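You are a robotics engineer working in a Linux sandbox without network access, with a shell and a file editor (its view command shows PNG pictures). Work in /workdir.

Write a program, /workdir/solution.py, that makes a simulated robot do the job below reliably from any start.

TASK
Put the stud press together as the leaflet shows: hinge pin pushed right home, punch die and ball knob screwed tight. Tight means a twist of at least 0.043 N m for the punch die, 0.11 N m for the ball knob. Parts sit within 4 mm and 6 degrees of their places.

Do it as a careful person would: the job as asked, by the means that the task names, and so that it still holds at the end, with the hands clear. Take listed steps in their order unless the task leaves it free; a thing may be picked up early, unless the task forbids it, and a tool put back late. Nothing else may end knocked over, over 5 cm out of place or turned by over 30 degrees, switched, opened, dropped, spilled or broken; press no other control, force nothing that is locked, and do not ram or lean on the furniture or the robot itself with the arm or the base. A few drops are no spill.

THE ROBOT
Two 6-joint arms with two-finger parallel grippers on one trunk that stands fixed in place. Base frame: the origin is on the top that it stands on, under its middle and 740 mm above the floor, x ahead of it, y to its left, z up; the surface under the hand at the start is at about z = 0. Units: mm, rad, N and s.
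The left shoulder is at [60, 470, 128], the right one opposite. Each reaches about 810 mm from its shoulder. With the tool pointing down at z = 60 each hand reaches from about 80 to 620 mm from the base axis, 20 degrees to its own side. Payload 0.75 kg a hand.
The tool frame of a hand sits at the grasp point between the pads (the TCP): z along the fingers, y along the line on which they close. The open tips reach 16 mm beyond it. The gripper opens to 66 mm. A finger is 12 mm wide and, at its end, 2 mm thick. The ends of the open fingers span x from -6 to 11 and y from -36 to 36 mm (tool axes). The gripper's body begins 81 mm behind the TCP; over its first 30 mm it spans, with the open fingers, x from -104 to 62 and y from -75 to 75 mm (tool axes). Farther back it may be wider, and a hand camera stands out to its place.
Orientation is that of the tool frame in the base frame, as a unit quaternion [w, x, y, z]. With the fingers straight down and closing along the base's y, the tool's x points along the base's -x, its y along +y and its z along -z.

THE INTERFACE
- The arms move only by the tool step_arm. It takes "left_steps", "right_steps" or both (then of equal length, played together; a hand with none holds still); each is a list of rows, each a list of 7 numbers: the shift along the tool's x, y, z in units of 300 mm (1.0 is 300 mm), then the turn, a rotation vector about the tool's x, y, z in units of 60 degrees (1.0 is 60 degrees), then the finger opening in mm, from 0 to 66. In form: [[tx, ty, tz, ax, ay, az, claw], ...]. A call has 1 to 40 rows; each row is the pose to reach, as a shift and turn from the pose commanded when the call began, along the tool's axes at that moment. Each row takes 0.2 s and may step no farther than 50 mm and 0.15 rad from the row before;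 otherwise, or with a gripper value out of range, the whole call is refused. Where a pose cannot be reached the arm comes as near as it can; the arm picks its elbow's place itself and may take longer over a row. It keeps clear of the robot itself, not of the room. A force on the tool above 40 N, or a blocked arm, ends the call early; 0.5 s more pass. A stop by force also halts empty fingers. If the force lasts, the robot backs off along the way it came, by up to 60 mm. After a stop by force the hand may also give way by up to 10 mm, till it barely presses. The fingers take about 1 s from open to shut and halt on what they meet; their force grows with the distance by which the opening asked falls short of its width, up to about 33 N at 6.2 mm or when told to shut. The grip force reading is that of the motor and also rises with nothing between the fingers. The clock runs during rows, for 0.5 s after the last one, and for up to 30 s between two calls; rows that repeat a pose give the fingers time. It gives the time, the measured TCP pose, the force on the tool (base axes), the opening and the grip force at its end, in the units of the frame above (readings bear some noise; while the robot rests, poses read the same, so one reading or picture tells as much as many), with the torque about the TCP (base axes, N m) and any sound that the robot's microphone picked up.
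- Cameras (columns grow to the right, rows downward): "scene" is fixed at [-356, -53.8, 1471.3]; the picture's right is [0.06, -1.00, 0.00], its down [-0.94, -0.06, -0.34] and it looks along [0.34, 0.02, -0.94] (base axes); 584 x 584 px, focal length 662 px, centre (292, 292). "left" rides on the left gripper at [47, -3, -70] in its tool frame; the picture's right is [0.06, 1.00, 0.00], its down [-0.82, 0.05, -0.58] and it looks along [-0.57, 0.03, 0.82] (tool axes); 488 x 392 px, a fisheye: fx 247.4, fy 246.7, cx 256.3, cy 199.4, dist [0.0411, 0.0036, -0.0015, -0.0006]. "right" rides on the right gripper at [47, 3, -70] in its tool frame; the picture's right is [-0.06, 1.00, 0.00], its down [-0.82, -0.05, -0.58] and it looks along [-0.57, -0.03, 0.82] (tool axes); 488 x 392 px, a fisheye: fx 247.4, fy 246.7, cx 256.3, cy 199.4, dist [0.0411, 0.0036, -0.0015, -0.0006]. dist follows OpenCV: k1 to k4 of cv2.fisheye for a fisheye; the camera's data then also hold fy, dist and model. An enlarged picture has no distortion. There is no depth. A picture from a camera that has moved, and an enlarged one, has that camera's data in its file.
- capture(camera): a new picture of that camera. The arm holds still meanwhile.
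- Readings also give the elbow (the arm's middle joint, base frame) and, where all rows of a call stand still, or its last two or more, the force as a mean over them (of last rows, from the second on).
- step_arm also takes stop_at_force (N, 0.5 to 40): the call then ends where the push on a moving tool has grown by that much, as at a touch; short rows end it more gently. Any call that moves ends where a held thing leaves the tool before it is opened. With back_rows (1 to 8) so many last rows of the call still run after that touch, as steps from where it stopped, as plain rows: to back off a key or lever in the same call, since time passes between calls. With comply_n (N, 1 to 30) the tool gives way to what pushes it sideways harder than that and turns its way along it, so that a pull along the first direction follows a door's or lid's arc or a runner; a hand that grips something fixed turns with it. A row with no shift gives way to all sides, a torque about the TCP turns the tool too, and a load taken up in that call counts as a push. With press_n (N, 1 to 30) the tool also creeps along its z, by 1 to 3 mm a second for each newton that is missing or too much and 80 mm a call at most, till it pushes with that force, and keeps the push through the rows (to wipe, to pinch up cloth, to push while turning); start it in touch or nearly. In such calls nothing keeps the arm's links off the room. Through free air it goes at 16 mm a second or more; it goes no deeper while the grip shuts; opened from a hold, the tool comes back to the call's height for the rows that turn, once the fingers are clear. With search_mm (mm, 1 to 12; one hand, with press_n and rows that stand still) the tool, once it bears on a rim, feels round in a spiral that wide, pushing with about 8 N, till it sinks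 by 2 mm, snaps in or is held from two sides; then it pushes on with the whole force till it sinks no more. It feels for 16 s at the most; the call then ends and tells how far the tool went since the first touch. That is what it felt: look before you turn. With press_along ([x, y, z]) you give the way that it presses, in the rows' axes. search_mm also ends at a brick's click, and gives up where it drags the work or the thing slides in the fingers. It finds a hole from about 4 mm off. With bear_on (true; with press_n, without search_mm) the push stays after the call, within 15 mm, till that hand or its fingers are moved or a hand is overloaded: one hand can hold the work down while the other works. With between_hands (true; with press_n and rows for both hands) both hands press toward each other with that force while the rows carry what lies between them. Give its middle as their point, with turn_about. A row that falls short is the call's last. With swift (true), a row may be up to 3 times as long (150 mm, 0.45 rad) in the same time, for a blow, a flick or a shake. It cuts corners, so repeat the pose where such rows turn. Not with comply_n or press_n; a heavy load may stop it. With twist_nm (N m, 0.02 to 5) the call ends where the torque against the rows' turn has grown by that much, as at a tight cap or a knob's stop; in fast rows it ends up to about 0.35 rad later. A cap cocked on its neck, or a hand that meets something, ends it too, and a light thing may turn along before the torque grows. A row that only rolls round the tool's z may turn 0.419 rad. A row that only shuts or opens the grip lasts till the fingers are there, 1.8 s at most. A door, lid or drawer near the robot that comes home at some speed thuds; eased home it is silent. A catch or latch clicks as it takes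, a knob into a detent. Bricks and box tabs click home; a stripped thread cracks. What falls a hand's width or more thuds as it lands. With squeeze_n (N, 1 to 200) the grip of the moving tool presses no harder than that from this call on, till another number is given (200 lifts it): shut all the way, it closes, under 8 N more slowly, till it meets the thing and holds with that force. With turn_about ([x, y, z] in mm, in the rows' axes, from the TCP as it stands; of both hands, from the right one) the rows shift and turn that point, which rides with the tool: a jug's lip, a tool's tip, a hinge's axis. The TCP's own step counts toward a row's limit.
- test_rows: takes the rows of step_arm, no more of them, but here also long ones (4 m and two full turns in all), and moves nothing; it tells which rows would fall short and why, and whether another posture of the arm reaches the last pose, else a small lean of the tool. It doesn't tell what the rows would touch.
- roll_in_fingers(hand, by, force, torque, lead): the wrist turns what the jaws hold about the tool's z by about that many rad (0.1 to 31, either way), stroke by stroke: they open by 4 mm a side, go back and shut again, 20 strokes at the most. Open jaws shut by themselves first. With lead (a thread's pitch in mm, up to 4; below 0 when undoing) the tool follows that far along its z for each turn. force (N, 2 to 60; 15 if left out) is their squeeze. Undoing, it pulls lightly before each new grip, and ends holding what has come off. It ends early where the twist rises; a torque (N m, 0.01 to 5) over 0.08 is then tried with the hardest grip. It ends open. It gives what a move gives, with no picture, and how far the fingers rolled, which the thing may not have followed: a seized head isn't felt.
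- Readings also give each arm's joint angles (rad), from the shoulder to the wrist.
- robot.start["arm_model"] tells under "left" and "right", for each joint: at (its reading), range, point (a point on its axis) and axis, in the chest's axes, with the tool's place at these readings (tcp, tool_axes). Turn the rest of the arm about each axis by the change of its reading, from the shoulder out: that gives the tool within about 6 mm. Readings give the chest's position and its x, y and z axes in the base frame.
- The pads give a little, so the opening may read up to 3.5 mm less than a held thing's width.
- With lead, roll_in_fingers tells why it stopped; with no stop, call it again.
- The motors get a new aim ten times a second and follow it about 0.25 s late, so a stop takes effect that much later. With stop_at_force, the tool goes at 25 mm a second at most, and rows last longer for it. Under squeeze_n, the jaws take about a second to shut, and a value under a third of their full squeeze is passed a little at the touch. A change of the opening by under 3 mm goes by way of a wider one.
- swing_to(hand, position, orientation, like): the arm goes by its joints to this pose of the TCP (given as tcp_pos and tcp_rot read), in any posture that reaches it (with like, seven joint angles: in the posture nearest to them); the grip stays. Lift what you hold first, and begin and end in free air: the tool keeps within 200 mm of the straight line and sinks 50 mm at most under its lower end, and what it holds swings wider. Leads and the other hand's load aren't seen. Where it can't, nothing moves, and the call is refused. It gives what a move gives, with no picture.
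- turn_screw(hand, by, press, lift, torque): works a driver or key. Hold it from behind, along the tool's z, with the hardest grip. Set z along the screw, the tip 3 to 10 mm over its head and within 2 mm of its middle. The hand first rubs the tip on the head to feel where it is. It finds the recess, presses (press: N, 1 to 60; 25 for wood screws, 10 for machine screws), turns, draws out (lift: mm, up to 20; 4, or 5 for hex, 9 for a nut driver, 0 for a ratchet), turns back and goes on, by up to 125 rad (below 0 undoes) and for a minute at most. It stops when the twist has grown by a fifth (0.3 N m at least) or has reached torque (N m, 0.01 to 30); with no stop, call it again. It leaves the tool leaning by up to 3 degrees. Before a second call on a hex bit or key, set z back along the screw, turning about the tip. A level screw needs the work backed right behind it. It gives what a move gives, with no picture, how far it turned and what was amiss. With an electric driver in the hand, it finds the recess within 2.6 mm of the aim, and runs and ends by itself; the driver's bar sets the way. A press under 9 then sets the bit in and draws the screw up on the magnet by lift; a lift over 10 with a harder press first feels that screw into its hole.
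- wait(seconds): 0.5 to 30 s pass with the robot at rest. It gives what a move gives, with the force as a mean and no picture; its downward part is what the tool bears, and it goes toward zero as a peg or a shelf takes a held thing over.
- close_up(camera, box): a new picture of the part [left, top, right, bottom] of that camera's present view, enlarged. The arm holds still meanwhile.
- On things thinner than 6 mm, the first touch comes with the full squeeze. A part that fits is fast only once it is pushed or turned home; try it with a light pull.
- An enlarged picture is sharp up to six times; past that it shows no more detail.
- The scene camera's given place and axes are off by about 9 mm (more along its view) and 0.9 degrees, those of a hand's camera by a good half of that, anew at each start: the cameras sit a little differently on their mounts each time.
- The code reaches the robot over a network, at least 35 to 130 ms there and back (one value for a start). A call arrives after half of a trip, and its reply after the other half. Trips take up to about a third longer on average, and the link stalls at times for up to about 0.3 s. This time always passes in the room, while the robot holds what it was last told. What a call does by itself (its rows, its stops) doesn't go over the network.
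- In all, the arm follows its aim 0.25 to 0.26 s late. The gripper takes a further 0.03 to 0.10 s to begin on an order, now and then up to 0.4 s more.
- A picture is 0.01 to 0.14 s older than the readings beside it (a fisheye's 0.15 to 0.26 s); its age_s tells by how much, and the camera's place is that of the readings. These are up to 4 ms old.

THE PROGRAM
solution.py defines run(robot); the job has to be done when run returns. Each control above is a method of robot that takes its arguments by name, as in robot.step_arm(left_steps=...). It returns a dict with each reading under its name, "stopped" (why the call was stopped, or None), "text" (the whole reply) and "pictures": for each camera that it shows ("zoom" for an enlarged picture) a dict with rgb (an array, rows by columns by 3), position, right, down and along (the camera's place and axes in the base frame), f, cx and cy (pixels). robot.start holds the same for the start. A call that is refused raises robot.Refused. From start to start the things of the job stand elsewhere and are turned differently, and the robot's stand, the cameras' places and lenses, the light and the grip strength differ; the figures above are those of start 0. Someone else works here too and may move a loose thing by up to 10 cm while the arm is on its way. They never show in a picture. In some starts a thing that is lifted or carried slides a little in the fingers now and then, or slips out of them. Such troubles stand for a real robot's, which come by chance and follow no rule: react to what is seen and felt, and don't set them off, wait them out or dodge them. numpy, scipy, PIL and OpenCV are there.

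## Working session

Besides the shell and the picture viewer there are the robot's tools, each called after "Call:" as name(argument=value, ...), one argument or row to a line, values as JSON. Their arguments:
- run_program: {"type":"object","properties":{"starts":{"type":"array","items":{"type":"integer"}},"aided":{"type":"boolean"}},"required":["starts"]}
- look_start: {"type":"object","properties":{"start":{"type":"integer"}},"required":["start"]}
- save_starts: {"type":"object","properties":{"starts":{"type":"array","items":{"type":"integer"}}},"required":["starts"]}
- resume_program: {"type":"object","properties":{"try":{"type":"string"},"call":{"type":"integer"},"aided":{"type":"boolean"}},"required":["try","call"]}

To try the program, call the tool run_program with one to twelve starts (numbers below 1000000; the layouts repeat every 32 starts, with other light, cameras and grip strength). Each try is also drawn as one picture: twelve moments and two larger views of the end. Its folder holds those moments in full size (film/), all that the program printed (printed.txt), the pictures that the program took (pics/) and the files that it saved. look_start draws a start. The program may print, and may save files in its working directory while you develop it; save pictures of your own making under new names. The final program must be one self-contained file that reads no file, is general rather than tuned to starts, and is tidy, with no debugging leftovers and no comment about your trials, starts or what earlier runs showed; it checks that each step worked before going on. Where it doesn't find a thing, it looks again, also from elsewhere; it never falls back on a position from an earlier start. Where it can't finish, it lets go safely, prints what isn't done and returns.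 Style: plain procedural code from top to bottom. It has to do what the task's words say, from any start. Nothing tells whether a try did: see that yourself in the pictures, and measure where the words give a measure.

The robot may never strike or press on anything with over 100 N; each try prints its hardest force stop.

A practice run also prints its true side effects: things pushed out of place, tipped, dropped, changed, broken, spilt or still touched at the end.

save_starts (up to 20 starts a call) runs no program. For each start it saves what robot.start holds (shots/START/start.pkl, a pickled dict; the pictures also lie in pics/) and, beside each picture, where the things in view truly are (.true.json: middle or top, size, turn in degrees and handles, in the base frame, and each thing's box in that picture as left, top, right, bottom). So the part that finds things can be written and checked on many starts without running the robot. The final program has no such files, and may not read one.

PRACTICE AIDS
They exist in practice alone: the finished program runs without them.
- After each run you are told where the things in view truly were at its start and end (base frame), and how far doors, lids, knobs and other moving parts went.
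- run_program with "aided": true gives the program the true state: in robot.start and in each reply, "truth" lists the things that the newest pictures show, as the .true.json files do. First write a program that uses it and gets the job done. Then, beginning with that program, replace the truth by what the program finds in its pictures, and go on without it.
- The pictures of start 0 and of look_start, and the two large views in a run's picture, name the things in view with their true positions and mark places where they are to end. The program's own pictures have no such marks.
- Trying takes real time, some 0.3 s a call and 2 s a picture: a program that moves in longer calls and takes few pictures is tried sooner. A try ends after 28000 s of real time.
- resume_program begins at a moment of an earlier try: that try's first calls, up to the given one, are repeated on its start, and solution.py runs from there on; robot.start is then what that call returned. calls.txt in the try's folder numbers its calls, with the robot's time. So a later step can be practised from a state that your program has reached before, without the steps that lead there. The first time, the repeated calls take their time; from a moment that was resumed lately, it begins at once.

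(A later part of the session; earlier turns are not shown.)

```bash
cd /workdir && cat src/g_*.py
```

```text
# ---------------------------------------------------------------- looking, and learning the arms' errors

CAMERA = shift(47, 0, -70) @ turn(EY, -35 * DEG) @ turn(EZ, np.pi / 2)
ARM_NOISE = np.diag([0.25] * 3 + [0.0012] * 3) ** 2
survey = SimpleNamespace(sightings=[], stands=[], doubt=np.diag(np.tile(ARM_DOUBT, 2) ** 2))


def as_view(hand, picture):
    """A picture with the posture in which it was taken."""
    arm = arms[hand]
    told = pose(np.stack([picture["right"], picture["down"], picture["along"]], 1), picture["position"])
    lens = {key: picture[key] for key in ("f", "fy", "cx", "cy", "dist", "model") if key in picture}
    if not hasattr(arm, "mount"):
        arm.mount = inv(ideal_pose(hand, arm.q)) @ pose(rotation(rotvec(told)), told[:3, 3])
        arm.lens, arm.size = lens, np.array(picture["rgb"].shape[1::-1])
    return dict(rgb=balanced(picture["rgb"], arm.greens), lens=lens, hand=hand, q=arm.q, gap=arm.gap)


def snap(hand):
    return as_view(hand, link.robot.capture(camera=hand)["pictures"][hand])


def zoom(hand, points, radius):
    """An enlarged picture of the balls round the points."""
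    arm = arms[hand]
    X = apply(inv(tool_pose(hand) @ mount_pose(hand)), np.atleast_2d(points))
    uv, reach = project(dict(lens=arm.lens), X), arm.lens["f"] * radius / norm(X)[:, None]
    low, high = (uv - reach).min(0), (uv + reach).max(0)
    half = np.clip(max(high - low) / 2, 42, 190)
    middle = np.clip((low + high) / 2, half, arm.size - half)
    box = np.round([*middle - half, *middle + half]).tolist()
    return as_view(hand, link.robot.close_up(camera=hand, box=box)["pictures"]["zoom"])


def mount_pose(hand):
    return nudge(arms[hand].mount, arms[hand].errors[-6:])


def camera_pose(view):
    return tool_pose(view["hand"], view["q"]) @ mount_pose(view["hand"])


def camera_rates(view, point):
    """The camera's pose, and how each of the arm's errors moves a point that it sees."""
    T, rates = chain_pose(view["hand"], view["q"], arms[view["hand"]].errors)
    camera = T @ mount_pose(view["hand"])
    from_camera = carry(point - camera[:3, 3])
    rates = np.hstack([carry(point - T[:3, 3]) @ rates, from_camera @ np.kron(np.eye(2), T[:3, :3])])
    both = np.zeros((6, len(survey.doubt)))
    first = HANDS.index(view["hand"]) * len(ARM_DOUBT)
    both[:, first:first + len(ARM_DOUBT)] = rates
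    return camera, both, from_camera @ ARM_NOISE @ from_camera.T


def stand_rates(index):
    """How x, y and yaw of one of the frame's stands move it."""
    rates = np.zeros((6, len(survey.doubt)))
    rates[[0, 1, 5], 2 * len(ARM_DOUBT) + 3 * index + np.arange(3)] = 1
    return rates


def new_stand(T, mm, rad):
    """Notes that the frame now stands near T."""
    survey.stands.append(np.array([T[0, 3], T[1, 3], azimuth(T[:3, 0])]))
    survey.doubt = np.pad(survey.doubt, (0, 3))
    survey.doubt[-3:, -3:] = np.diag([mm, mm, rad]) ** 2
    note_frame(standing(T[0, 3], T[1, 3], 0, azimuth(T[:3, 0])))


def adjust():
    """Finds the errors of both arms and the frame's stands that explain all sightings best."""
    belief = 1 / np.append(np.tile(ARM_DOUBT, 2), [100, 100, 1] * len(survey.stands)) ** 2
    for _ in range(4):
        A = np.diag(belief)
        b = -belief * np.pad(np.append(*(arms[hand].errors for hand in HANDS)), (0, 3 * len(survey.stands)))
        for seen in survey.sightings:
            x, y, yaw = survey.stands[seen["stand"]]
            T = standing(x, y, 0, yaw)
            camera, rates, noise = camera_rates(seen, T[:3, 3])
            rates = stand_rates(seen["stand"]) - rates
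            miss = offset(T, camera @ seen["pose"])
            weight = np.linalg.solve(np.eye(6) + seen["gained"] @ noise, seen["gained"])
            weight = weight / (1 + seen.get("misfit", 0) / 30)
            A, b = A + rates.T @ weight @ rates, b + rates.T @ weight @ miss
            seen["terms"] = rates, miss, weight
        survey.doubt = np.linalg.inv(A)
        step = survey.doubt @ b
        for seen in survey.sightings:
            rates, miss, weight = seen.pop("terms")
            seen["misfit"] = (miss - rates @ step) @ weight @ (miss - rates @ step)
        for hand, part in zip(HANDS, step[:2 * len(ARM_DOUBT)].reshape(2, -1)):
            arms[hand].errors = arms[hand].errors + part
        survey.stands = list(survey.stands + step[2 * len(ARM_DOUBT):].reshape(-1, 3))
    x, y, yaw = survey.stands[-1]
    note_frame(standing(x, y, 0, yaw))


def screens(view, skip=()):
    """What may hide a thing in the view: the fingers, what they hold, the other arm and the known things."""
    arm, solids = arms[view["hand"]], finger_solids(view["gap"])
    if arm.held and arm.held not in skip:
        solids += placed(MODELS[arm.held]["solids"], arm.grip)
    solids = placed(solids, tool_pose(view["hand"], view["q"])) + ROOM[2:]
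    for name, T in world.items():
        if name not in skip:
            solids += placed(MODELS[name]["solids"], T)
    return solids + arm_solids(other(view["hand"]), skip)


def outline_score(view, camera, tinted, model, T, shifts, reach):
    """For T moved by each shift: how much more of the tint lies just inside its outline than outside."""
    points, _, out = contour(model, apply(inv(T), camera[:3, 3]))
    every = len(points) // 100 + 1
    points, out = apply(T, points[::every]), out[::every] @ T[:3, :3].T
    sides = points + shifts[:, None] + np.reshape([-reach, reach], (2, 1, 1, 1)) * out
    uv = project(view, apply(inv(camera), sides.reshape(-1, 3)).reshape(sides.shape))
    inside, outside = sample(tinted, uv)
    return np.mean((inside - outside) * in_picture(view, uv[1]), -1)


def grid(span, pitch, T=np.eye(4), levels=(0,)):
    """Shifts that cover a square in the xy plane of T, at each of the levels."""
    steps = np.arange(-(span // pitch), span // pitch + 1) * pitch
    return np.stack(np.meshgrid(steps, steps, levels), -1).reshape(-1, 3) @ T[:3, :3].T


def facing(camera, point):
    """A pose whose xy plane lies across the camera's line of sight to the point."""
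    return aimed(point - camera[:3, 3], (0.3, 0.5, 0.7))


def outline_search(view, model, guesses, span):
    """Each guess shifted over the table to where its outline suits the model's tint best; the best first."""
    camera, tinted = camera_pose(view), cv2.GaussianBlur(model["tint"](view["rgb"]), (0, 0), 2.0)
    found = []
    for T in guesses:
        for shifts, reach in ((grid(span, 10), 6.3), (grid(16, 4), 4.3)):
            scores = outline_score(view, camera, tinted, model, T, shifts, reach)
            T = moved(T, *shifts[scores.argmax()])
        found.append((scores.max(), T))
    return [T for _, T in sorted(found, key=lambda item: -item[0])]


def fit_frame(view, T):
    """Fits the frame's outline in the view, starting from T. Returns a sighting."""
    camera, rates, noise = camera_rates(view, T[:3, 3])
    rates = stand_rates(len(survey.stands) - 1) - rates
    doubt = 2 * (rates @ survey.doubt @ rates.T + noise)
    middle = apply(T, (-40, 0, 100))
    spread = np.sqrt(np.trace((carry(middle - T[:3, 3]) @ doubt @ carry(middle - T[:3, 3]).T)[:3, :3]))
    if spread > 4:
        shifts = grid(min(2 * spread, 45), 3, facing(camera, middle))
        tinted = cv2.GaussianBlur(blue(view["rgb"]), (0, 0), 1.5)
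        T = moved(T, *shifts[outline_score(view, camera, tinted, FRAME_OUTLINE, T, shifts, 4).argmax()])
    reaches = [reach for reach in (11, 8, 6, 6, 4) if reach < 2 * spread + 3] + [3, 2.5, 1.5]
    T, gained, share = fit_edges([view], [camera], [screens(view, ["frame"])], FRAME_OUTLINE, T, doubt, reaches)
    miss = offset(world["frame"], T)
    surprise = miss @ gained @ np.linalg.solve(np.eye(6) + doubt @ gained, miss)
    return dict(hand=view["hand"], q=view["q"], pose=inv(camera) @ T, gained=gained, share=share,
                stand=len(survey.stands) - 1, good=share > 0.6 and surprise < 25)


def sight_frame(view):
    """Learns from the frame's outline in the view. Tells whether it was where it should be."""
    seen = fit_frame(view, world["frame"])
    if seen["good"]:
        survey.sightings.append(seen)
        adjust()
    return seen["good"]


def search_frame(view, guesses, span):
    """Looks for the frame round the guesses and, if it is there, takes that as its stand."""
    new_stand(guesses[0], 20, 0.12)
    fits = []
    for T in outline_search(view, FRAME_OUTLINE, guesses, span)[:6]:
        world["frame"] = T
        fits.append((fit_frame(view, T), T))
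    seen, T = max(fits, key=lambda fit: fit[0]["share"] * fit[0]["good"])
    survey.stands[-1][:] = T[0, 3], T[1, 3], azimuth(T[:3, 0])
    if seen["good"] and seen["share"] > 0.7:
        survey.sightings.append(seen)
        adjust()
        return True
    del world["frame"]
    return False


def viewpoints(hand, target, distances, elevations, count=300, above=6.0):
    """Random tool poses whose camera shows the target so many degrees above its axis, and what each costs."""
    dice = link.dice
    rise = dice.uniform(*elevations, count) * DEG
    away = heading(dice.uniform(-np.pi, np.pi, count)) * np.cos(rise)[:, None] + np.outer(np.sin(rise), EZ)
    away[:, :2] += 0.3 * unit(SHOULDER[hand] - target)[..., :2] * np.cos(rise)[:, None]
    eyes = target + unit(away) * dice.uniform(*distances, (count, 1))
    poses = aimed(target - eyes, dice.normal(size=(count, 3)), eyes) @ turn(EX, -above * DEG) @ inv(CAMERA)
    cost = rate_poses(hand, poses[:, None], surroundings(hand), load=load_of(hand), want=30, need=20)
    cost += 1.5 * np.abs(rough_joints(hand, poses) - arms[hand].q).max(1)
    return poses[np.isfinite(cost)], cost[np.isfinite(cost)]


def study_frame(hand, count):
    """Looks at the frame from the sides that tell most about the arm's errors. Tells how often it fitted."""
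    fitted = 0
    for _ in range(count):
        middle = apply(world["frame"], (-40, 0, 100))
        poses, cost = viewpoints(hand, middle, (230, 300), (10, 65))
        for i, T in enumerate(poses):
            _, rates, noise = camera_rates(dict(hand=hand, q=rough_joints(hand, T)), middle)
            rates = stand_rates(len(survey.stands) - 1) - rates
            cost[i] -= 2.5 * np.linalg.slogdet(rates @ survey.doubt @ rates.T + 2 * noise)[1]
        go_to_best(hand, poses, cost, rest=2)
        fitted += sight_frame(snap(hand))
    return fitted


def find_frame(hand):
    """Looks at the middle of the table, from one side after another, until the frame is found."""
    world.pop("frame", None)
    guesses = standing(200, 0, 0, np.arange(0, 360, 10) * DEG) @ inv(FRAME_MIDDLE)
    for _ in range(6):
        go_to_best(hand, *viewpoints(hand, np.array([200, 0, 90]), (330, 380), (30, 50)), rest=2)
        if search_frame(snap(hand), guesses, 140):
            return
    raise Setback("the frame was not found")


def find_leaflet():
    """Finds the leaflet's stand, so that the arms can keep clear of it."""
    model, guesses = MODELS["leaflet"], standing(350, 0, 0, np.arange(-20, 21, 4) * DEG)
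    doubt = np.diag([10, 10, 1, 0.005, 0.005, 0.05]) ** 2
    for hand in HANDS * 3:
        poses, cost = viewpoints(hand, np.array([400, 0, 120]), (400, 480), (30, 60), 600, 12)
        go_to_best(hand, poses, cost + 0.05 * np.abs((poses @ CAMERA)[:, :2, 3] - (80, 0)).sum(1), rest=2)
        view = snap(hand)
        park(hand)
        fits = [fit_edges([view], [camera_pose(view)], [screens(view)], model, T, doubt, (12, 8, 6, 4, 3), 1.5)
                for T in outline_search(view, model, guesses, 170)[:3]]
        T, _, share = max(fits, key=lambda fit: fit[2])
        if share > 0.6:
            world["leaflet"] = T
            return
    raise Setback("the leaflet was not found")
```

```bash
cd /workdir && cat src/h_*.py
```

```text
# ---------------------------------------------------------------- finding things

CELL = 2.4
PLAN_X, PLAN_Y = np.arange(-140, 480, CELL), np.arange(-450, 480, CELL)
SWEEP_ABOVE, SWEEP_WIDTH = 19.0, 0.48

# The share of its outline that two close views must show for a thing to count as seen.
SURE = {"cup": 0.55, "spring": 0.42, "ram": 0.55, "punch": 0.42, "lever": 0.62, "pin": 0.52, "knob": 0.6,
        "die tray": 0.55, "lever tray": 0.55}


def sight_worth(sight):
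    """How much a view is worth for a spot on the table, by its steepness and nearness."""
    return ramp(unit(sight)[..., 2], 0.5, 0.8) * ramp(norm(sight), 560, 300)


def sweep(hand, views, centre):
    """Looks down on the part of the table round the centre that the views show least."""
    spots = np.stack(np.meshgrid(PLAN_X[15:-45:6], PLAN_Y[15:-10:6], 12), -1).reshape(-1, 3)
    solids = ROOM[2:] + [solid for name, T in world.items() for solid in placed(MODELS[name]["solids"], T)]
    spots = spots[distance_to(solids, spots, 10) > 1]
    need = 0.06 + 0.94 * ramp(norm(spots[:, :2] - centre[:2]), 290, 120)
    for view in views:
        camera = camera_pose(view)
        shown = in_picture(view, project(view, apply(inv(camera), spots)), 15)
        shown &= ray_depth(screens(view), camera[:3, 3], spots) > 1
        need *= 1 - 0.75 * shown * sight_worth(camera[:3, 3] - spots)
    targets = spots[link.dice.choice(len(spots), 400, p=need ** 2 / np.sum(need ** 2))]
    poses, cost = viewpoints(hand, targets, (260, 320), (58, 88), 400, SWEEP_ABOVE)
    poses, cost = poses[np.argsort(cost)[:60]], np.sort(cost)[:60]
    axes, gain = poses @ CAMERA @ turn(EX, SWEEP_ABOVE * DEG), []
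    for axis in axes:
        X = apply(inv(axis), spots)
        shown = (np.abs(X[:, :2]).max(1) < SWEEP_WIDTH * X[:, 2]) & (ray_depth(solids, axis[:3, 3], spots) > 1)
        gain.append(np.sum(need ** 2 * shown * sight_worth(axis[:3, 3] - spots)))
    best = go_to_best(hand, poses, cost - 25 * np.array(gain) / max(gain, default=1), opening=66, rest=2)
    views.append(zoom(hand, apply(axes[best], 300 * EZ), 300 * SWEEP_WIDTH))


def unexplained(view, name):
    """A coarse picture of how far the view is free, and a mask without the edges of known things."""
    rows, columns = view["rgb"].shape[:2]
    uv = np.stack(np.meshgrid(np.arange(0, columns, 4), np.arange(0, rows, 4)), -1)
    camera, solids = camera_pose(view), screens(view, [name])
    eye = camera[:3, 3]
    depth = ray_depth(solids, eye, apply(camera, pixel_rays(view, uv).reshape(-1, 3))).reshape(uv.shape[:2])
    heed = np.ones((rows, columns), np.float32)
    for known, T in world.items():
        if known != name:
            points, along, _ = contour(MODELS[known], apply(inv(T), eye))
            shown = ray_depth(solids, eye, apply(T, points)) > 0.98
            strokes = points[shown, None] + np.array([[-2.5], [2.5]]) * along[shown, None]
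            strokes = project(view, apply(inv(camera) @ T, strokes))
            cv2.polylines(heed, np.int32(strokes[np.abs(strokes).max((1, 2)) < 999].round()), False, 0, 4)
    return np.minimum(depth, 3000).astype(np.float32), heed


def plan(views, masks, height, colours):
    """What the views agree on at this height: twelve layers of level edges, and one for each colour."""
    points = np.stack(np.meshgrid(PLAN_X, PLAN_Y, height), -1).reshape(len(PLAN_Y), -1, 3)
    total = np.zeros((12 + len(colours), *points.shape[:2]), np.float32)
    weights = np.full(points.shape[:2], 0.3, np.float32)
    for view, (depth, heed) in zip(views, masks):
        camera = camera_pose(view)
        uv, sight = project(view, apply(inv(camera), points)), camera[:3, 3] - points
        weight = sight_worth(sight) * in_picture(view, uv) * (sample(depth, uv / 4) > norm(sight) - 8)
        rows, columns = np.nonzero(weight)
        if len(rows):
            rows, columns = slice(rows.min(), rows.max() + 1), slice(columns.min(), columns.max() + 1)
            uv, weight = uv[rows, columns], weight[rows, columns]
            uv = cv2.warpAffine(uv, 2 * np.eye(2, 3), (2 * uv.shape[1], 2 * len(uv)), borderMode=cv2.BORDER_REPLICATE)
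            rgb = sample(cv2.blur(view["rgb"], (3, 3)), uv)
            total[:12, rows, columns] += edge_layers(rgb, 2, sample(heed, uv))[:, ::2, ::2] * weight
            for layer, (colour, _) in zip(total[12:], colours):
                layer[rows, columns] += colour(rgb[::2, ::2]) * weight
            weights[rows, columns] += weight
    return np.pad(total / weights, ((0, 0), (100, 100), (100, 100)))


def ground_heights(skip):
    """The height of the known things over each cell of the plan."""
    cells = np.stack(np.meshgrid(PLAN_X, PLAN_Y, 0), -1).reshape(-1, 3)
    depth = ray_depth(obstacles(skip, False), 1e6 * EZ, cells)
    return np.float32(1e6 * (1 - depth)).reshape(len(PLAN_Y), -1)


def plan_search(name, views, rests, heights, count):
    """The likeliest poses of a thing, with their scores: one of its `rests`, on ground of one of the heights."""
    model, masks, plans = MODELS[name], [unexplained(view, name) for view in views], {}
    colours = model.get("colours", [])
    ground, reach = ground_heights([name]), 2 * round(0.6 * model["radius"] / CELL) + 1
    lowest, highest = cv2.erode(ground, np.ones((3, 3))), cv2.dilate(ground, np.ones((reach, reach)))

    def lookup(point, layer):
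        height = 4 + 6 * round((point[2] - 4) / 6)
        if height not in plans:
            plans[height] = plan(views, masks, height, colours)
        row, column = 100 + round(point[1] / CELL), 100 + round(point[0] / CELL)
        return plans[height][layer, row:row + len(PLAN_Y), column:column + len(PLAN_X)]

    best, which = np.zeros(ground.shape), np.zeros(ground.shape, int)
    poses = [(moved(T, z=height), height) for height in heights for T in rests]
    for index, (T, height) in enumerate(poses):
        points, along, out = contour(model, apply(inv(T), 1e5 * EZ))
        zone = np.searchsorted([top for _, top in colours], points[:, 2])
        points, along, out = apply(T, points), along @ T[:3, :3].T, out @ T[:3, :3].T
        keep = np.flatnonzero((np.abs(along[:, 2]) < 0.9) & (points[:, 2] < 110 + height))
        keep = keep[np.argsort(azimuth(points[keep] - points[keep].mean(0)))][::len(keep) // 60 + 1]
        sectors = [np.mean([lookup(points[i], layer_of(out[i])) for i in part], 0) for part in np.array_split(keep, 6)]
        score = np.mean(np.sqrt(np.maximum(sectors, 0)), 0) ** 2
        for k in set(zone[keep]) if colours else ():
            score *= 0.1 + 0.9 * np.mean([lookup(points[i] - 3 * out[i], 12 + k) for i in keep[zone[keep] == k][::3]], 0)
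        score *= (lowest < height + 3) & (highest > height - 3)
        which[score > best] = index
        best = np.maximum(best, score)
    peaks = np.argwhere(best >= cv2.dilate(best, np.ones((7, 7))))
    peaks = peaks[np.argsort(-best[tuple(peaks.T)])[:count]]
    return [(best[j, i], moved(poses[which[j, i]][0], PLAN_X[i], PLAN_Y[j])) for j, i in peaks]


def outline_match(view, camera, solids, model, T, shifts, mm):
    """For T moved by each shift: the sum of the edges within so many mm of its outline, and their count."""
    eye, back = camera[:3, 3], inv(camera)
    scale = min(1.0, round(2 / (mm * pixels_per_mm(view, camera, apply(T, model["middle"]))), 1) or 0.1)
    if scale not in view.setdefault("layers", {}):
        small = cv2.resize(view["rgb"], None, fx=scale, fy=scale, interpolation=cv2.INTER_AREA)
        view["layers"][scale] = edge_layers(small, 2)
    layers = view["layers"][scale]
    points, along, _ = contour(model, apply(inv(T), eye))
    every = len(points) // 120 + 1
    points, along = apply(T, points[::every]), along[::every] @ T[:3, :3].T
    uv = project(view, apply(back, points))
    keep = in_picture(view, uv) & (ray_depth(solids, eye, points) > 0.98)
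    layer = (layer_of(project(view, apply(back, points + along)) - uv)[keep] + 6) % 12
    uv = project(view, apply(back, (points[keep] + shifts[:, None]).reshape(-1, 3))).reshape(len(shifts), -1, 2)
    at = np.clip((uv + 0.5) * scale, 0, np.array(layers.shape[:0:-1]) - 1).astype(int)
    return np.sum(layers[layer, at[..., 1], at[..., 0]], 1), keep.sum()


def home_in(name, views, guesses, shifts, doubt, cameras=None, slack=1.0):
    """Fits a thing in the views, from the best of all guesses and shifts. Returns its pose and the share found."""
    model, cameras = MODELS[name], cameras or [camera_pose(view) for view in views]
    solids, starts = [screens(view, [name]) for view in views], []
    for T in guesses:
        sums, counts = zip(*(outline_match(*seen, model, T, shifts, 1.6) for seen in zip(views, cameras, solids)))
        scores = np.sum(sums, 0) / (sum(counts) + 20) * (1 - 0.01 * norm(shifts))
        starts.append((scores.max(), moved(T, *shifts[scores.argmax()])))
    fits = [fit_edges(views, cameras, solids, model, T, doubt, (2.5, 1.8, 1.2, 0.8, 0.6), slack, guesses[0])
            for _, T in sorted(starts, key=lambda start: -start[0])[:3]]
    T, _, share = max(fits, key=lambda fit: fit[2])
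    return T, share


def resting(name, tilt, height, step=360):
    """Poses of a thing tilted about its y with its middle over the origin, turned in steps of so many degrees."""
    T = turn(EY, tilt * DEG) @ shift(*-MODELS[name]["middle"])
    return list(shift(0, 0, height) @ turn(EZ, np.arange(0, 360, step) * DEG) @ T)


# How each thing rests where it was laid out, on ground of which heights.
RESTS = {"die tray": (list(turn(EZ, np.arange(0, 360, 4) * DEG)), [0]),
         "lever tray": (list(turn(EZ, np.arange(0, 360, 4) * DEG)), [0]),
         "cup": ([shift(0, 0, -15)], [46]), "spring": ([np.eye(4)], [46]), "ram": ([np.eye(4)], [0, 6]),
         "punch": (resting("punch", 180, 15.5), [0, 6]), "lever": (resting("lever", 0, 5, 3), [18]),
         "pin": (resting("pin", 87, 7, 12), [0, 6, 10]), "knob": ([shift(0, 0, 15)], [0, 6])}

# How a part may come to lie when it has fallen, and on what.
FALLEN = {"cup": resting("cup", 90, 11, 15) + resting("cup", 180, 14.4), "spring": resting("spring", 90, 11.1, 15)[:12],
          "ram": resting("ram", 86.4, 11, 6) + resting("ram", 180, 47.9), "punch": resting("punch", 90, 7.6, 15),
          "lever": resting("lever", 180, 5, 3), "pin": [], "knob": []}
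GROUNDS = [0, 6, 11, 16, 46]


def uneven(name, T):
    """Tells whether a thing at T may be tilted by what it lies on."""
    return abs(T[2, 2]) < 0.7 if name != "lever" else abs(T[2, 3] - 23) > 3 or T[2, 2] < 0.999


def rest_doubt(name, T):
    """How far a thing that was seen roughly may be from where it seemed to be."""
    return np.diag([4, 4, 3, 0.15, 0.15, 0.12] if uneven(name, T) else [4, 4, 1.2, 0.004, 0.004, 0.12]) ** 2


def near_poses(name, T):
    """T and the same turned a little about the thing's middle."""
    middle, large = pose(p=apply(T, MODELS[name]["middle"])), MODELS[name]["radius"] > 80
    yaws = np.array([0, -1, 1]) * (2 if large else 6) if large or uneven(name, T) else (0,)
    tilts = np.array([0, -1, 1]) * (5 if large else 12) if uneven(name, T) else (0,)
    level = T[:3, 1] if large else unit(np.cross(EZ, T[:3, 2]))
    return [middle @ turn(EZ, yaw * DEG) @ turn(level, tilt * DEG) @ inv(middle) @ T for yaw in yaws for tilt in tilts]


def showing(views, name, T, count, least=0.0):
    """The views that show the most of a thing at T, and more than the `least` share of it."""
    rim, worth = apply(T, MODELS[name]["edges"][::len(MODELS[name]["edges"]) // 40 + 1, :3]), []
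    for view in views:
        camera = camera_pose(view)
        shown = in_picture(view, project(view, apply(inv(camera), rim)))
        shown &= ray_depth(screens(view, [name]), camera[:3, 3], rim) > 0.98
        worth.append((shown.mean() > least) * shown.mean() * np.sqrt(pixels_per_mm(view, camera, rim.mean(0))))
    return [views[i] for i in np.argsort(worth)[::-1][:count] if worth[i] > 0.3 * max(worth)]


def spot(name, views, anyhow):
    """Where the views show a thing, at its usual rest or `anyhow`: the candidates with their scores, the best first."""
    rests, heights = RESTS[name]
    if anyhow and name in FALLEN:
        rests, heights = rests + FALLEN[name], sorted({*heights, *GROUNDS} - {10})
    found = []
    for score, T in plan_search(name, views, rests, heights, 1 if "tray" in name else 5):
        best = showing(views, name, T, 4)
        if score > 0.04 and best:
            T, share = home_in(name, best, near_poses(name, T), grid(4, 1.3), rest_doubt(name, T))
            found.append((score * share ** 2, score, share, T))
    return sorted(found, key=lambda item: -item[0])


def go_and_see(hand, points, distances, elevations, skip=(), earlier=(), apart=45, side=None):
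    """Takes the camera to where it sees the points best: so many degrees away from the earlier views, or from a side."""
    middle = np.mean(points, 0)
    poses, cost = viewpoints(hand, middle, distances, elevations, 500 if side is None else 1500, 14)
    eyes, solids = (poses @ CAMERA)[:, :3, 3], surroundings(hand, ["table", *skip])
    for view in earlier:
        along = np.abs(unit(eyes - middle) @ unit(camera_pose(view)[:3, 3] - middle))
        cost += 30 * ramp(np.arccos(along), apart * DEG, 0)
    if side is not None:
        cost += 25 * np.arccos(unit(eyes - middle) @ unit(side))
    order = np.argsort(cost)[:80]
    hidden = np.array([np.mean(ray_depth(solids, eyes[i], points) < 0.99) for i in order])
    go_to_best(hand, poses[order], cost[order] + 40 * hidden, rest=2)


def two_views(hand, name, T, margin, elevations):
    """Enlarged pictures, from two sides, of a thing at T."""
    model, views = MODELS[name], []
    rim = apply(T, model["edges"][::len(model["edges"]) // 40 + 1, :3])
    middle, radius = apply(T, model["middle"]), model["radius"] + margin
    bare = distance_to(obstacles([name], False), rim, 10) > 2
    rim = rim[bare] if bare.any() else rim
    near = max(165, 1.9 * radius)
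    for _ in range(2):
        go_and_see(hand, rim, (near, near + 45), elevations, [name], views)
        views.append(zoom(hand, middle, radius))
    return views


def look_closely(name, T):
    """Looks at a loose thing from two sides and notes its pose. Tells whether it was there, near T."""
    own = name in PARTS and norm((T[:3, 3] - SHOULDER[PARTS[name].hand])[:2]) < 590
    hand = PARTS[name].hand if own else nearer_hand(T[:3, 3])
    park(other(hand))
    views = two_views(hand, name, T, 18, (35, 88))
    shifts = grid(8, 1.6, levels=(-4, -2, 0, 2, 4)) if name in PARTS else grid(20, 1.6)
    T, share = home_in(name, views, near_poses(name, T), shifts, rest_doubt(name, T))
    if share > SURE[name]:
        world[name] = with_hole(views, T) if name == "knob" else T
    return share > SURE[name]


def still_there(name, views):
    """Tells whether the views leave no doubt that a known thing is where it was."""
    T = world[name]
    best = showing(views, name, T, 3, 0.7)
    return not best or home_in(name, best, [T], grid(4, 1.3), rest_doubt(name, T))[1] > 0.4


def seek(hand, names, centre, anyhow=False):
    """Looks over the table round the centre until it has found the things.

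    With `anyhow`, they may have fallen, and what else is loose there may have moved too.
    """
    views, tried, names = [], [], list(names)
    for count in range(18):
        hand = other(hand) if count in (7, 11, 15) else hand
        park(other(hand))
        sweep(hand, views, centre)
        if anyhow and count in (2, 6):
            gone = [name for name in RESTS if name in world and name not in mounted + names and not still_there(name, views)]
            names = [name for name in gone if "tray" in name] + names
            for name in gone:
                forget(name)
        for name in [name for name in names if name not in world and count >= 2]:
            for _, score, share, T in spot(name, views, anyhow or count >= 7)[:2]:
                middle = apply(T, MODELS[name]["middle"])
                if share > 0.6 and score > 0.15 and ("tray" in name or not (anyhow or count >= 7)):
                    world[name] = T
                    centre = middle if "tray" in name and not anyhow else centre
                elif name in PARTS and share > (0.42 if count >= 4 else 0.55 if anyhow else 1):
                    if sum(n == name and norm(middle - p) < 12 for n, p in tried) < 1 + count // 9:
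                        tried.append((name, middle))
                        with suppress(Setback):
                            look_closely(name, T)
                if name in world:
                    break
            if name not in world and "tray" in name:
                break
        if all(name in world for name in names):
            return park_both()
    raise Setback("not found: " + ", ".join(name for name in names if name not in world))


def find_hole(view, camera, centre):
    """The direction in which the knob's hole opens, or None where the view does not show it."""
    height = np.linspace(-1, 1, 4000)
    ways = heading(2.39996 * np.arange(4000)) * np.sqrt(1 - height ** 2)[:, None] + np.outer(height, EZ)
    eye, points = camera[:3, 3], centre + 15.8 * ways
    uv = project(view, apply(inv(camera), points))
    shown = (np.sum(unit(eye - points) * ways, 1) > 0.3) & in_picture(view, uv)
    shown &= ray_depth(screens(view, ["knob"]), eye, points) > 1
    ways, colours = ways[shown], sample(view["rgb"], uv[shown])
    level, apart = colours[:, 0], np.arccos(np.clip(ways @ ways.T, -1, 1)) / DEG
    inside, ring = apart < 13, (apart > 20) & (apart < 27)
    around = np.sort(np.where(ring & (red(colours) > 0.5), level, 1e-3), 1)[:, -36:][:, :1].ravel()
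    contrast = 1 - inside @ level / inside.sum(1) / around
    if len(ways) < 100 or contrast.max() < 0.45:
        return None
    best = contrast.argmax()
    return unit((apart[best] < 24) * ramp(level / around[best], 0.9, 0.7) @ ways)


def with_hole(views, T):
    """The knob's pose T, turned as the views show its hole. A hole that they do not show is underneath."""
    holes = [find_hole(view, camera_pose(view), T[:3, 3]) for view in views]
    holes = [hole for hole in holes if hole is not None] or [-T[:3, 2] if T[2, 2] > 0.3 else -EZ]
    return aimed(-np.sum(holes, 0), (0.3, 0.5, 0.7), T[:3, 3])
```

```bash
cd /workdir && cat src/i_*.py src/j_*.py
```

```text
# ---------------------------------------------------------------- taking and holding

def grasps_at(poses, width, shorts, rooms=(14,), price=0.0):
    """Ways to take a part where it is so wide, from tool poses in its axes.

    The TCP stays one of the `shorts` before the pose, and the fingers open by one of the `rooms` more than
    the width. The first of each is the best.
    """
    return [SimpleNamespace(pose=back(T, short), width=width, opening=min(width + room, 66),
                            price=price + 5 * (short - shorts[0]) + 0.7 * (rooms[0] - room))
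            for T in poses for short in shorts for room in rooms]


def across(height, leans):
    """Tool poses at that height on a round part's axis. A lean above 0 has the camera on its upper side."""
    return shift(0, 0, height) @ turn(EY, np.pi + np.asarray(leans) * DEG)


LEVER_BEND = shift(95, 10, 0) @ turn(EZ, np.array([30, 210]) * DEG)
ENDWISE = np.array([turn(EZ, spin * DEG) @ aimed(EX, side * EY) @ shift(aside - PAD_X, 0, 0)
                    for side in (-1, 1) for spin in (0, 5) for aside in (-3, 3)])
ALL_ROUND, SIDE_ON = np.arange(-165, 181, 15), np.array([60, 75, 90, 105, 120, -60, -75, -90, -105, -120])

# For each part: the hand that puts it in, the gaps (mm along its way) at which that hand needs room,
# the grasps that suit its place, and others that serve to shift it first.
PARTS = {
    "cup": SimpleNamespace(hand="left", gaps=(0, 22), fitting=grasps_at(across(25.3, [-50, -55]), 22, (11,)),
                           shifting=grasps_at(across(22, ALL_ROUND), 22, (8, 10))),
    "spring": SimpleNamespace(hand="left", gaps=(0, 15),
                              fitting=grasps_at(across(23, [-30, -45, 30, 45]), 22, (9,))
                              + grasps_at(across(19, [-60, -75, 60, 75]), 22, (8,), price=4),
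                              shifting=grasps_at(across(15, ALL_ROUND), 22, (7, 9))),
    "ram": SimpleNamespace(hand="left", gaps=(0, 45, 95),
                           fitting=grasps_at(across(91.7, [-30, -45, 30, 45]), 27, (9,), (17,))
                           + grasps_at(across(91.7, [-60, 60]), 27, (8,), (17,), 4),
                           shifting=grasps_at(across(91.7, [0, -30, 30, -45, 45, -60, 60]), 27, (8,))
                           + grasps_at(across(58, SIDE_ON), 16, (7, 9)) + grasps_at(across(14, [135, -135]), 16, (8,), price=8)),
    "punch": SimpleNamespace(hand="left", gaps=(0, 14), fitting=grasps_at(across(18, [100, 105, 110]), 15, (9, 10.5, 12)),
                             shifting=grasps_at(across(16, ALL_ROUND), 15, (10, 11.5), (14, 9))),
    "lever": SimpleNamespace(hand="right", gaps=(0, 28), fitting=grasps_at(LEVER_BEND @ turn(EX, np.pi), 20, (5, 8, 12), (16,)),
                             shifting=grasps_at([*LEVER_BEND, *LEVER_BEND @ turn(EX, np.pi)], 20, (5, 8, 12), (16,))),
    "pin": SimpleNamespace(hand="left", gaps=(8, 45),
                           fitting=grasps_at(across(48, [75, 82, 90, 97, 105, 112]), 15.7, (6, 8, 9.5, 11), (13, 8)),
                           shifting=grasps_at(across(47, SIDE_ON), 15.7, (7, 9.5, 11), (13, 8))
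                           + grasps_at(moved(ENDWISE, z=47.4), 17.6, (19,), (12,), 18)),
    "knob": SimpleNamespace(hand="right", gaps=(0, 30), fitting=grasps_at(across(0, [0]), 32, (3,), (18, 11)),
                            shifting=grasps_at(across(0, ALL_ROUND), 32, (3,), (18,))),
}


def spins_of(name):
    """The turns about its own axis that leave a part as it is."""
    return np.eye(4)[None] if name == "lever" else SPINS


def drawn_back(name, gaps):
    """The shifts, in a part's axes, back along the way by which it goes to its place."""
    return shift(0, gaps, 0) if name == "lever" else shift(0, 0, gaps)


def approach(tools):
    """Each tool pose with the poses that lead up to it."""
    return np.stack([tools, back(tools, 20), back(tools, 45)], 1)


def rate_grasp(hand, name, T, grasp, skip=()):
    """The cost of taking a part at T in this way, and the best tool pose for it."""
    tools = T @ spins_of(name) @ grasp.pose
    cost = rate_poses(hand, approach(tools), obstacles([name, *skip]), grasp.opening, want=8, need=0.5)
    return cost.min() + grasp.price, tools[cost.argmin()]


def rate_place(hand, name, grip, width, gaps):
    """For each spin of a part held so: the tool poses at those gaps from its place, and their cost."""
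    tools = place_of(name) @ spins_of(name)[:, None] @ drawn_back(name, np.array(gaps)) @ inv(grip)
    inside = {"ram": "spring", "punch": "ram", "knob": "lever"}.get(name)
    return tools, rate_poses(hand, tools, surroundings(hand, [name, inside]), width + 8, want=9, need=-2)


def choose_grasp(name, T):
    """The best way to take a part at T so that it can be put in its place: cost, tool pose and grasp."""
    part, best = PARTS[name], (np.inf, None, None)
    for grasp in sorted(part.fitting, key=lambda grasp: grasp.price):
        cost, tool = rate_grasp(part.hand, name, T, grasp) if grasp.price < best[0] else (np.inf, None)
        if cost < best[0]:
            cost += rate_place(part.hand, name, inv(grasp.pose), grasp.width, part.gaps)[1].min()
        if cost < best[0]:
            best = cost, tool, grasp
    return best


def reach_in(hand, tool):
    """Brings the open fingers from just before a tool pose to it."""
    slide(hand, back(tool, 8), 10)
    settle(hand, back(tool, 8), 1.2, 3)
    slide(hand, tool, 4)
    settle(hand, tool, 1.0, 3)


def last_look(hand, name, tool, opening):
    """Stops just before a tool pose at a part, and corrects it by where the hand's own camera sees the part."""
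    model, T = MODELS[name], world[name]
    travel(hand, back(tool, 45), opening=opening)
    settle(hand, back(tool, 45), 2.5, 2)
    view = zoom(hand, apply(T, model["middle"]), model["radius"] + 12)
    shifts = grid(7, 1, facing(camera_pose(view), T[:3, 3]))
    seen, share = home_in(name, [view], [T], shifts, np.diag([2.5, 2.5, 1.2, 0.004, 0.004, 0.03]) ** 2, slack=0.3)
    if share < 0.45:
        raise Setback(f"the {name} is not where it was")
    return seen @ inv(T) @ tool, seen


def take(hand, name, tool, grasp):
    """Closes the fingers on a part at this tool pose."""
    arm = arms[hand]
    tool, world[name] = last_look(hand, name, tool, grasp.opening)
    arm.way_out, arm.wide = back(tool, 45), grasp.opening
    reach_in(hand, tool)
    miss = offset(np.eye(4), inv(tool_pose(hand)) @ tool)
    drive(hand, [], 0, rest=1, squeeze_n=20 if name == "punch" else 200)
    if not -6 < arm.gap - grasp.width < 2.5:
        raise Setback(f"the fingers missed the {name}")
    arm.origin = world.pop(name)
    arm.grip = nudge(np.eye(4), miss * (1, 0, 1, 0, 1, 0)) @ inv(tool) @ arm.origin
    arm.held, arm.width, arm.way_out = name, arm.gap, None


def held_pose(hand):
    return tool_pose(hand) @ arms[hand].grip


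def open_up(hand):
    """Takes the strain off the arm and opens the fingers."""
    arm = arms[hand]
    slide(hand, tool_pose(hand), 5, lean=True)
    if arm.held:
        world[arm.held], arm.held = held_pose(hand), None
    arm.way_out = back(tool_pose(hand), 40)
    set_fingers(hand, arm.wide)


def withdraw(hand):
    """Goes back to where the hand was last in free air."""
    arm = arms[hand]
    way_out, arm.way_out = arm.way_out, None
    if way_out is not None:
        slide(hand, way_out, 4 if arm.held else 8)


def let_go(hand):
    open_up(hand)
    withdraw(hand)


def anchored(view, name):
    """The camera's pose as the edges of a known thing in the view tell it."""
    camera, T = camera_pose(view), world[name]
    aim = apply(camera, pixel_rays(view, np.array(view["rgb"].shape[1::-1]) / 2))
    doubt, span = np.diag([2.0] * 3 + [0.003] * 3) ** 2, 8 if name == "lever" else 4
    seen, share = home_in(name, [view], [T], grid(span, 0.8, facing(camera, aim)), doubt, slack=0.01)
    return T @ inv(seen) @ camera if share > 0.3 else camera


def gauge(hand, views, anchor="frame"):
    """Measures in the views where the held part is, against a thing that stands fast. Returns the cameras' poses."""
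    arm, tool = arms[hand], tool_pose(hand)
    cameras = [anchored(view, anchor) for view in views]
    axes = carry(tool[:3, :3] @ (arm.grip[:3, 3] - 6 * EZ)) @ np.kron(np.eye(2), tool[:3, :3])
    swivel = {"knob": 0.002, "spring": 0.012}.get(arm.held, 0.1)
    doubt = axes @ np.diag([2.5, 1.5, 2.5, 0.002, swivel, 0.004]) ** 2 @ axes.T
    pivot, fits = tool @ shift(0, 0, 8), []
    for span, turns in ((4, (0, -4, 4)), (14, (0, -4, 4, -8, 8, -13, 13, -20, 20))):
        guesses = pivot @ turn(EY, np.array(turns) * DEG) @ inv(pivot) @ tool @ arm.grip
        shifts = grid(span, 1.3, tool @ SIDEWAYS, (-1.3, 0, 1.3))
        fits.append(home_in(arm.held, views, guesses, shifts, doubt * (span / 4) ** 2, cameras, slack=0.15))
        if fits[0][1] > 0.75:
            break
    T, share = fits[-1] if fits[-1][1] > fits[0][1] + 0.1 else fits[0]
    if share < 0.35:
        raise Setback(f"the {arm.held} cannot be made out in the fingers")
    arm.grip = inv(tool) @ T
    return cameras


# ---------------------------------------------------------------- setting the frame to rights

# The frame is too heavy to lift. It is slid to where both hands reach all of it, and turned about its pivot.
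WORK_YAW, WORK_SPOT = -50 * DEG, np.array([180.0, 15.0, 0.0])
PIVOT = shift(-48, 0, 0)
SPANNER_PLAY = 51 * DEG
LOOSE = ("ram", "punch", "pin", "knob")


def footprint(yaws):
    """Points on the rim of the frame's foot, from its pivot, at each of the yaws."""
    rim = FRAME_OUTLINE["edges"][:, :3]
    return apply(turn(EZ, yaws) @ inv(PIVOT), rim[rim[:, 2] < 5][::3] * (1, 1, 0) + 6 * EZ).reshape(-1, 3)


def plan_frame():
    """Where the frame's pivot should go, by what angle to turn it there, and the loose parts in the way."""
    here, yaw = (world["frame"] @ PIVOT)[:3, 3], azimuth(world["frame"][:3, 0])
    loose = [name for name in LOOSE if name in world]
    fixed = obstacles(["frame", "table", *loose])
    short, plans = wrap(WORK_YAW - yaw), []
    for angle in (short, short - 2 * np.pi * np.sign(short)):
        swept = footprint(yaw + np.linspace(0, angle, int(abs(angle) / 0.15) + 2))
        for spot_ in [here, *(WORK_SPOT + grid(50, 10))]:
            way = [footprint(yaw) + here + (spot_ - here) * share for share in (0.3, 0.6)]
            points = np.vstack([swept + spot_] + way)
            cost = 60 * ramp(distance_to(fixed, swept + spot_, 25).min(), 22, -8) ** 2 + 1.5 * abs(angle)
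            cost += 8 * (norm(spot_ - WORK_SPOT) / 40) ** 2 + 0.05 * norm(spot_ - here) + 9 * (norm(spot_ - here) > 0)
            blocking = [name for name in loose
                        if distance_to(placed(MODELS[name]["solids"], world[name]), points, 20).min() < 16]
            plans.append((cost + 12 * len(blocking), spot_, angle, blocking, points))
    return min(plans, key=lambda plan_: plan_[0])[1:]


def refind_frame(hand, guess):
    """Finds the frame again near the guess, after it has moved."""
    guesses = guess @ PIVOT @ turn(EZ, np.arange(-32, 33, 8) * DEG) @ inv(PIVOT)
    for _ in range(3):
        world["frame"] = guess
        go_to_best(hand, *viewpoints(hand, apply(guess, (-40, 0, 100)), (260, 320), (25, 55)), rest=2)
        del world["frame"]
        if search_frame(snap(hand), guesses, 40):
            return
    find_frame(hand)


def turn_frame(angle):
    """Turns the frame on the spot, with the open fingers as a spanner across its arm."""
    pivot = world["frame"] @ PIVOT
    hand = nearer_hand(pivot[:3, 3])
    roll = angle + np.sign(angle) * SPANNER_PLAY
    tools = pivot @ shift(0, 0, 147) @ turn(EZ, np.array([0, np.pi])) @ turn(EX, np.pi)
    ends = rough_joints(hand, tools)[:, 5, None] - [0, roll]
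    tool = tools[go_to_best(hand, back(tools, 45), np.abs(ends).max(1), opening=66)]
    settle(hand, back(tool, 45), 2, 3)
    slide(hand, tool, 10)
    for part in np.linspace(0, roll, int(abs(roll) / 0.9) + 2)[1:]:
        sunk = tool[2, 3] + tool_pose(hand, arms[hand].goal)[2, 3] - tool_pose(hand)[2, 3]
        slide(hand, moved(tool, z=max(sunk - tool[2, 3], -10)) @ turn(EZ, -part), 15, lean=True)
    slide(hand, tool_pose(hand) @ turn(EZ, np.sign(angle) * (SPANNER_PLAY - 0.05)), 15)
    guess = standing(*tool_pose(hand)[:2, 3], 0, azimuth(pivot[:3, 0]) + angle) @ inv(PIVOT)
    slide(hand, back(tool_pose(hand), 45), 10)
    refind_frame(hand, guess)
    park(hand)


def drag_frame(way):
    """Slides the frame by its anvil, low enough not to tip it."""
    tools = (world["frame"] @ SPINS[:, None] @ back(across(27, [-45, -55]), 9)).reshape(-1, 4, 4)
    costs = {}
    for hand in HANDS:
        costs[hand] = rate_poses(hand, approach(tools), surroundings(hand), 56, want=8, need=0.5)
        costs[hand] += rate_poses(hand, approach(moved(tools, *way)), surroundings(hand, ["frame"]), 56, need=3)
        costs[hand] += 0.2 * np.abs(tools[:, :3, 1] @ way)
    hand = min(HANDS, key=lambda side: costs[side].min())
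    tool = tools[go_to_best(hand, back(tools, 45), costs[hand], opening=56)]
    arms[hand].wide, arms[hand].way_out = 56, back(tool, 45)
    settle(hand, back(tool, 45), 2.5, 2)
    reach_in(hand, tool)
    drive(hand, [], 0, rest=1, squeeze_n=200)
    start, force = tool_pose(hand), 10.0
    for _ in range(12):
        here = tool_pose(hand)
        left = way - (here - start)[:3, 3] * (1, 1, 0)
        if norm(left) < 6 or force > 30 or arms[hand].gap < 30:
            break
        ahead = moved(start, *way - left + unit(left) * min(norm(left) - 3, 10))
        aim = pushing(hand, ahead, force * unit(left) + 4 * EZ, here[:3, 3])
        if drive(hand, np.linspace(arms[hand].goal, aim, 7)[1:], lean=True)["stopped"]:
            break
        force += 2.5 * (norm((tool_pose(hand) - here)[:3, 3]) < 5)
    gone = (tool_pose(hand) - start)[:3, 3] * (1, 1, 0)
    guess = moved(world["frame"] @ turn(EZ, 0.0075 * gone @ world["frame"][:3, 1]), *gone)
    let_go(hand)
    refind_frame(hand, guess)
    park(hand)


def can_take(name, frame):
    """Tells whether a loose part could be taken, if the frame stood so and the other parts were gone."""
    stand, world["frame"] = world["frame"], frame
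    ways = [(hand, grasp) for grasp in PARTS[name].shifting for hand in HANDS]
    possible = any(rate_grasp(hand, name, world[name], grasp, LOOSE)[0] < 45 for hand, grasp in ways)
    world["frame"] = stand
    return possible


def set_frame():
    """Brings the frame to its working stand, after shifting the loose parts that it would hit or hem in."""
    passed = np.zeros((0, 3))
    for _ in range(10):
        spot_, angle, blocking, swept = plan_frame()
        way = spot_ - (world["frame"] @ PIVOT)[:3, 3]
        if norm(way) < 14 and abs(angle) < 7 * DEG:
            break
        stand = standing(*spot_, azimuth(world["frame"][:3, 0]) + angle) @ inv(PIVOT)
        blocking += [name for name in LOOSE if name in world and not can_take(name, stand) and can_take(name, world["frame"])]
        if blocking:
            locate(blocking[0])
            restage(blocking[0], swept)
            park_both()
            continue
        passed = np.vstack([passed, swept])
        if norm(way) > 14:
            drag_frame(way)
        else:
            turn_frame(np.clip(angle, -1.8, 1.8))
    for hand in HANDS[::-1]:
        study_frame(hand, 1)
        park(hand)
    for name in ("die tray", "lever tray"):
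        if distance_to(placed(MODELS[name]["solids"], world[name]), passed, 20).min(initial=20) < 14:
            look_closely(name, world[name])
```

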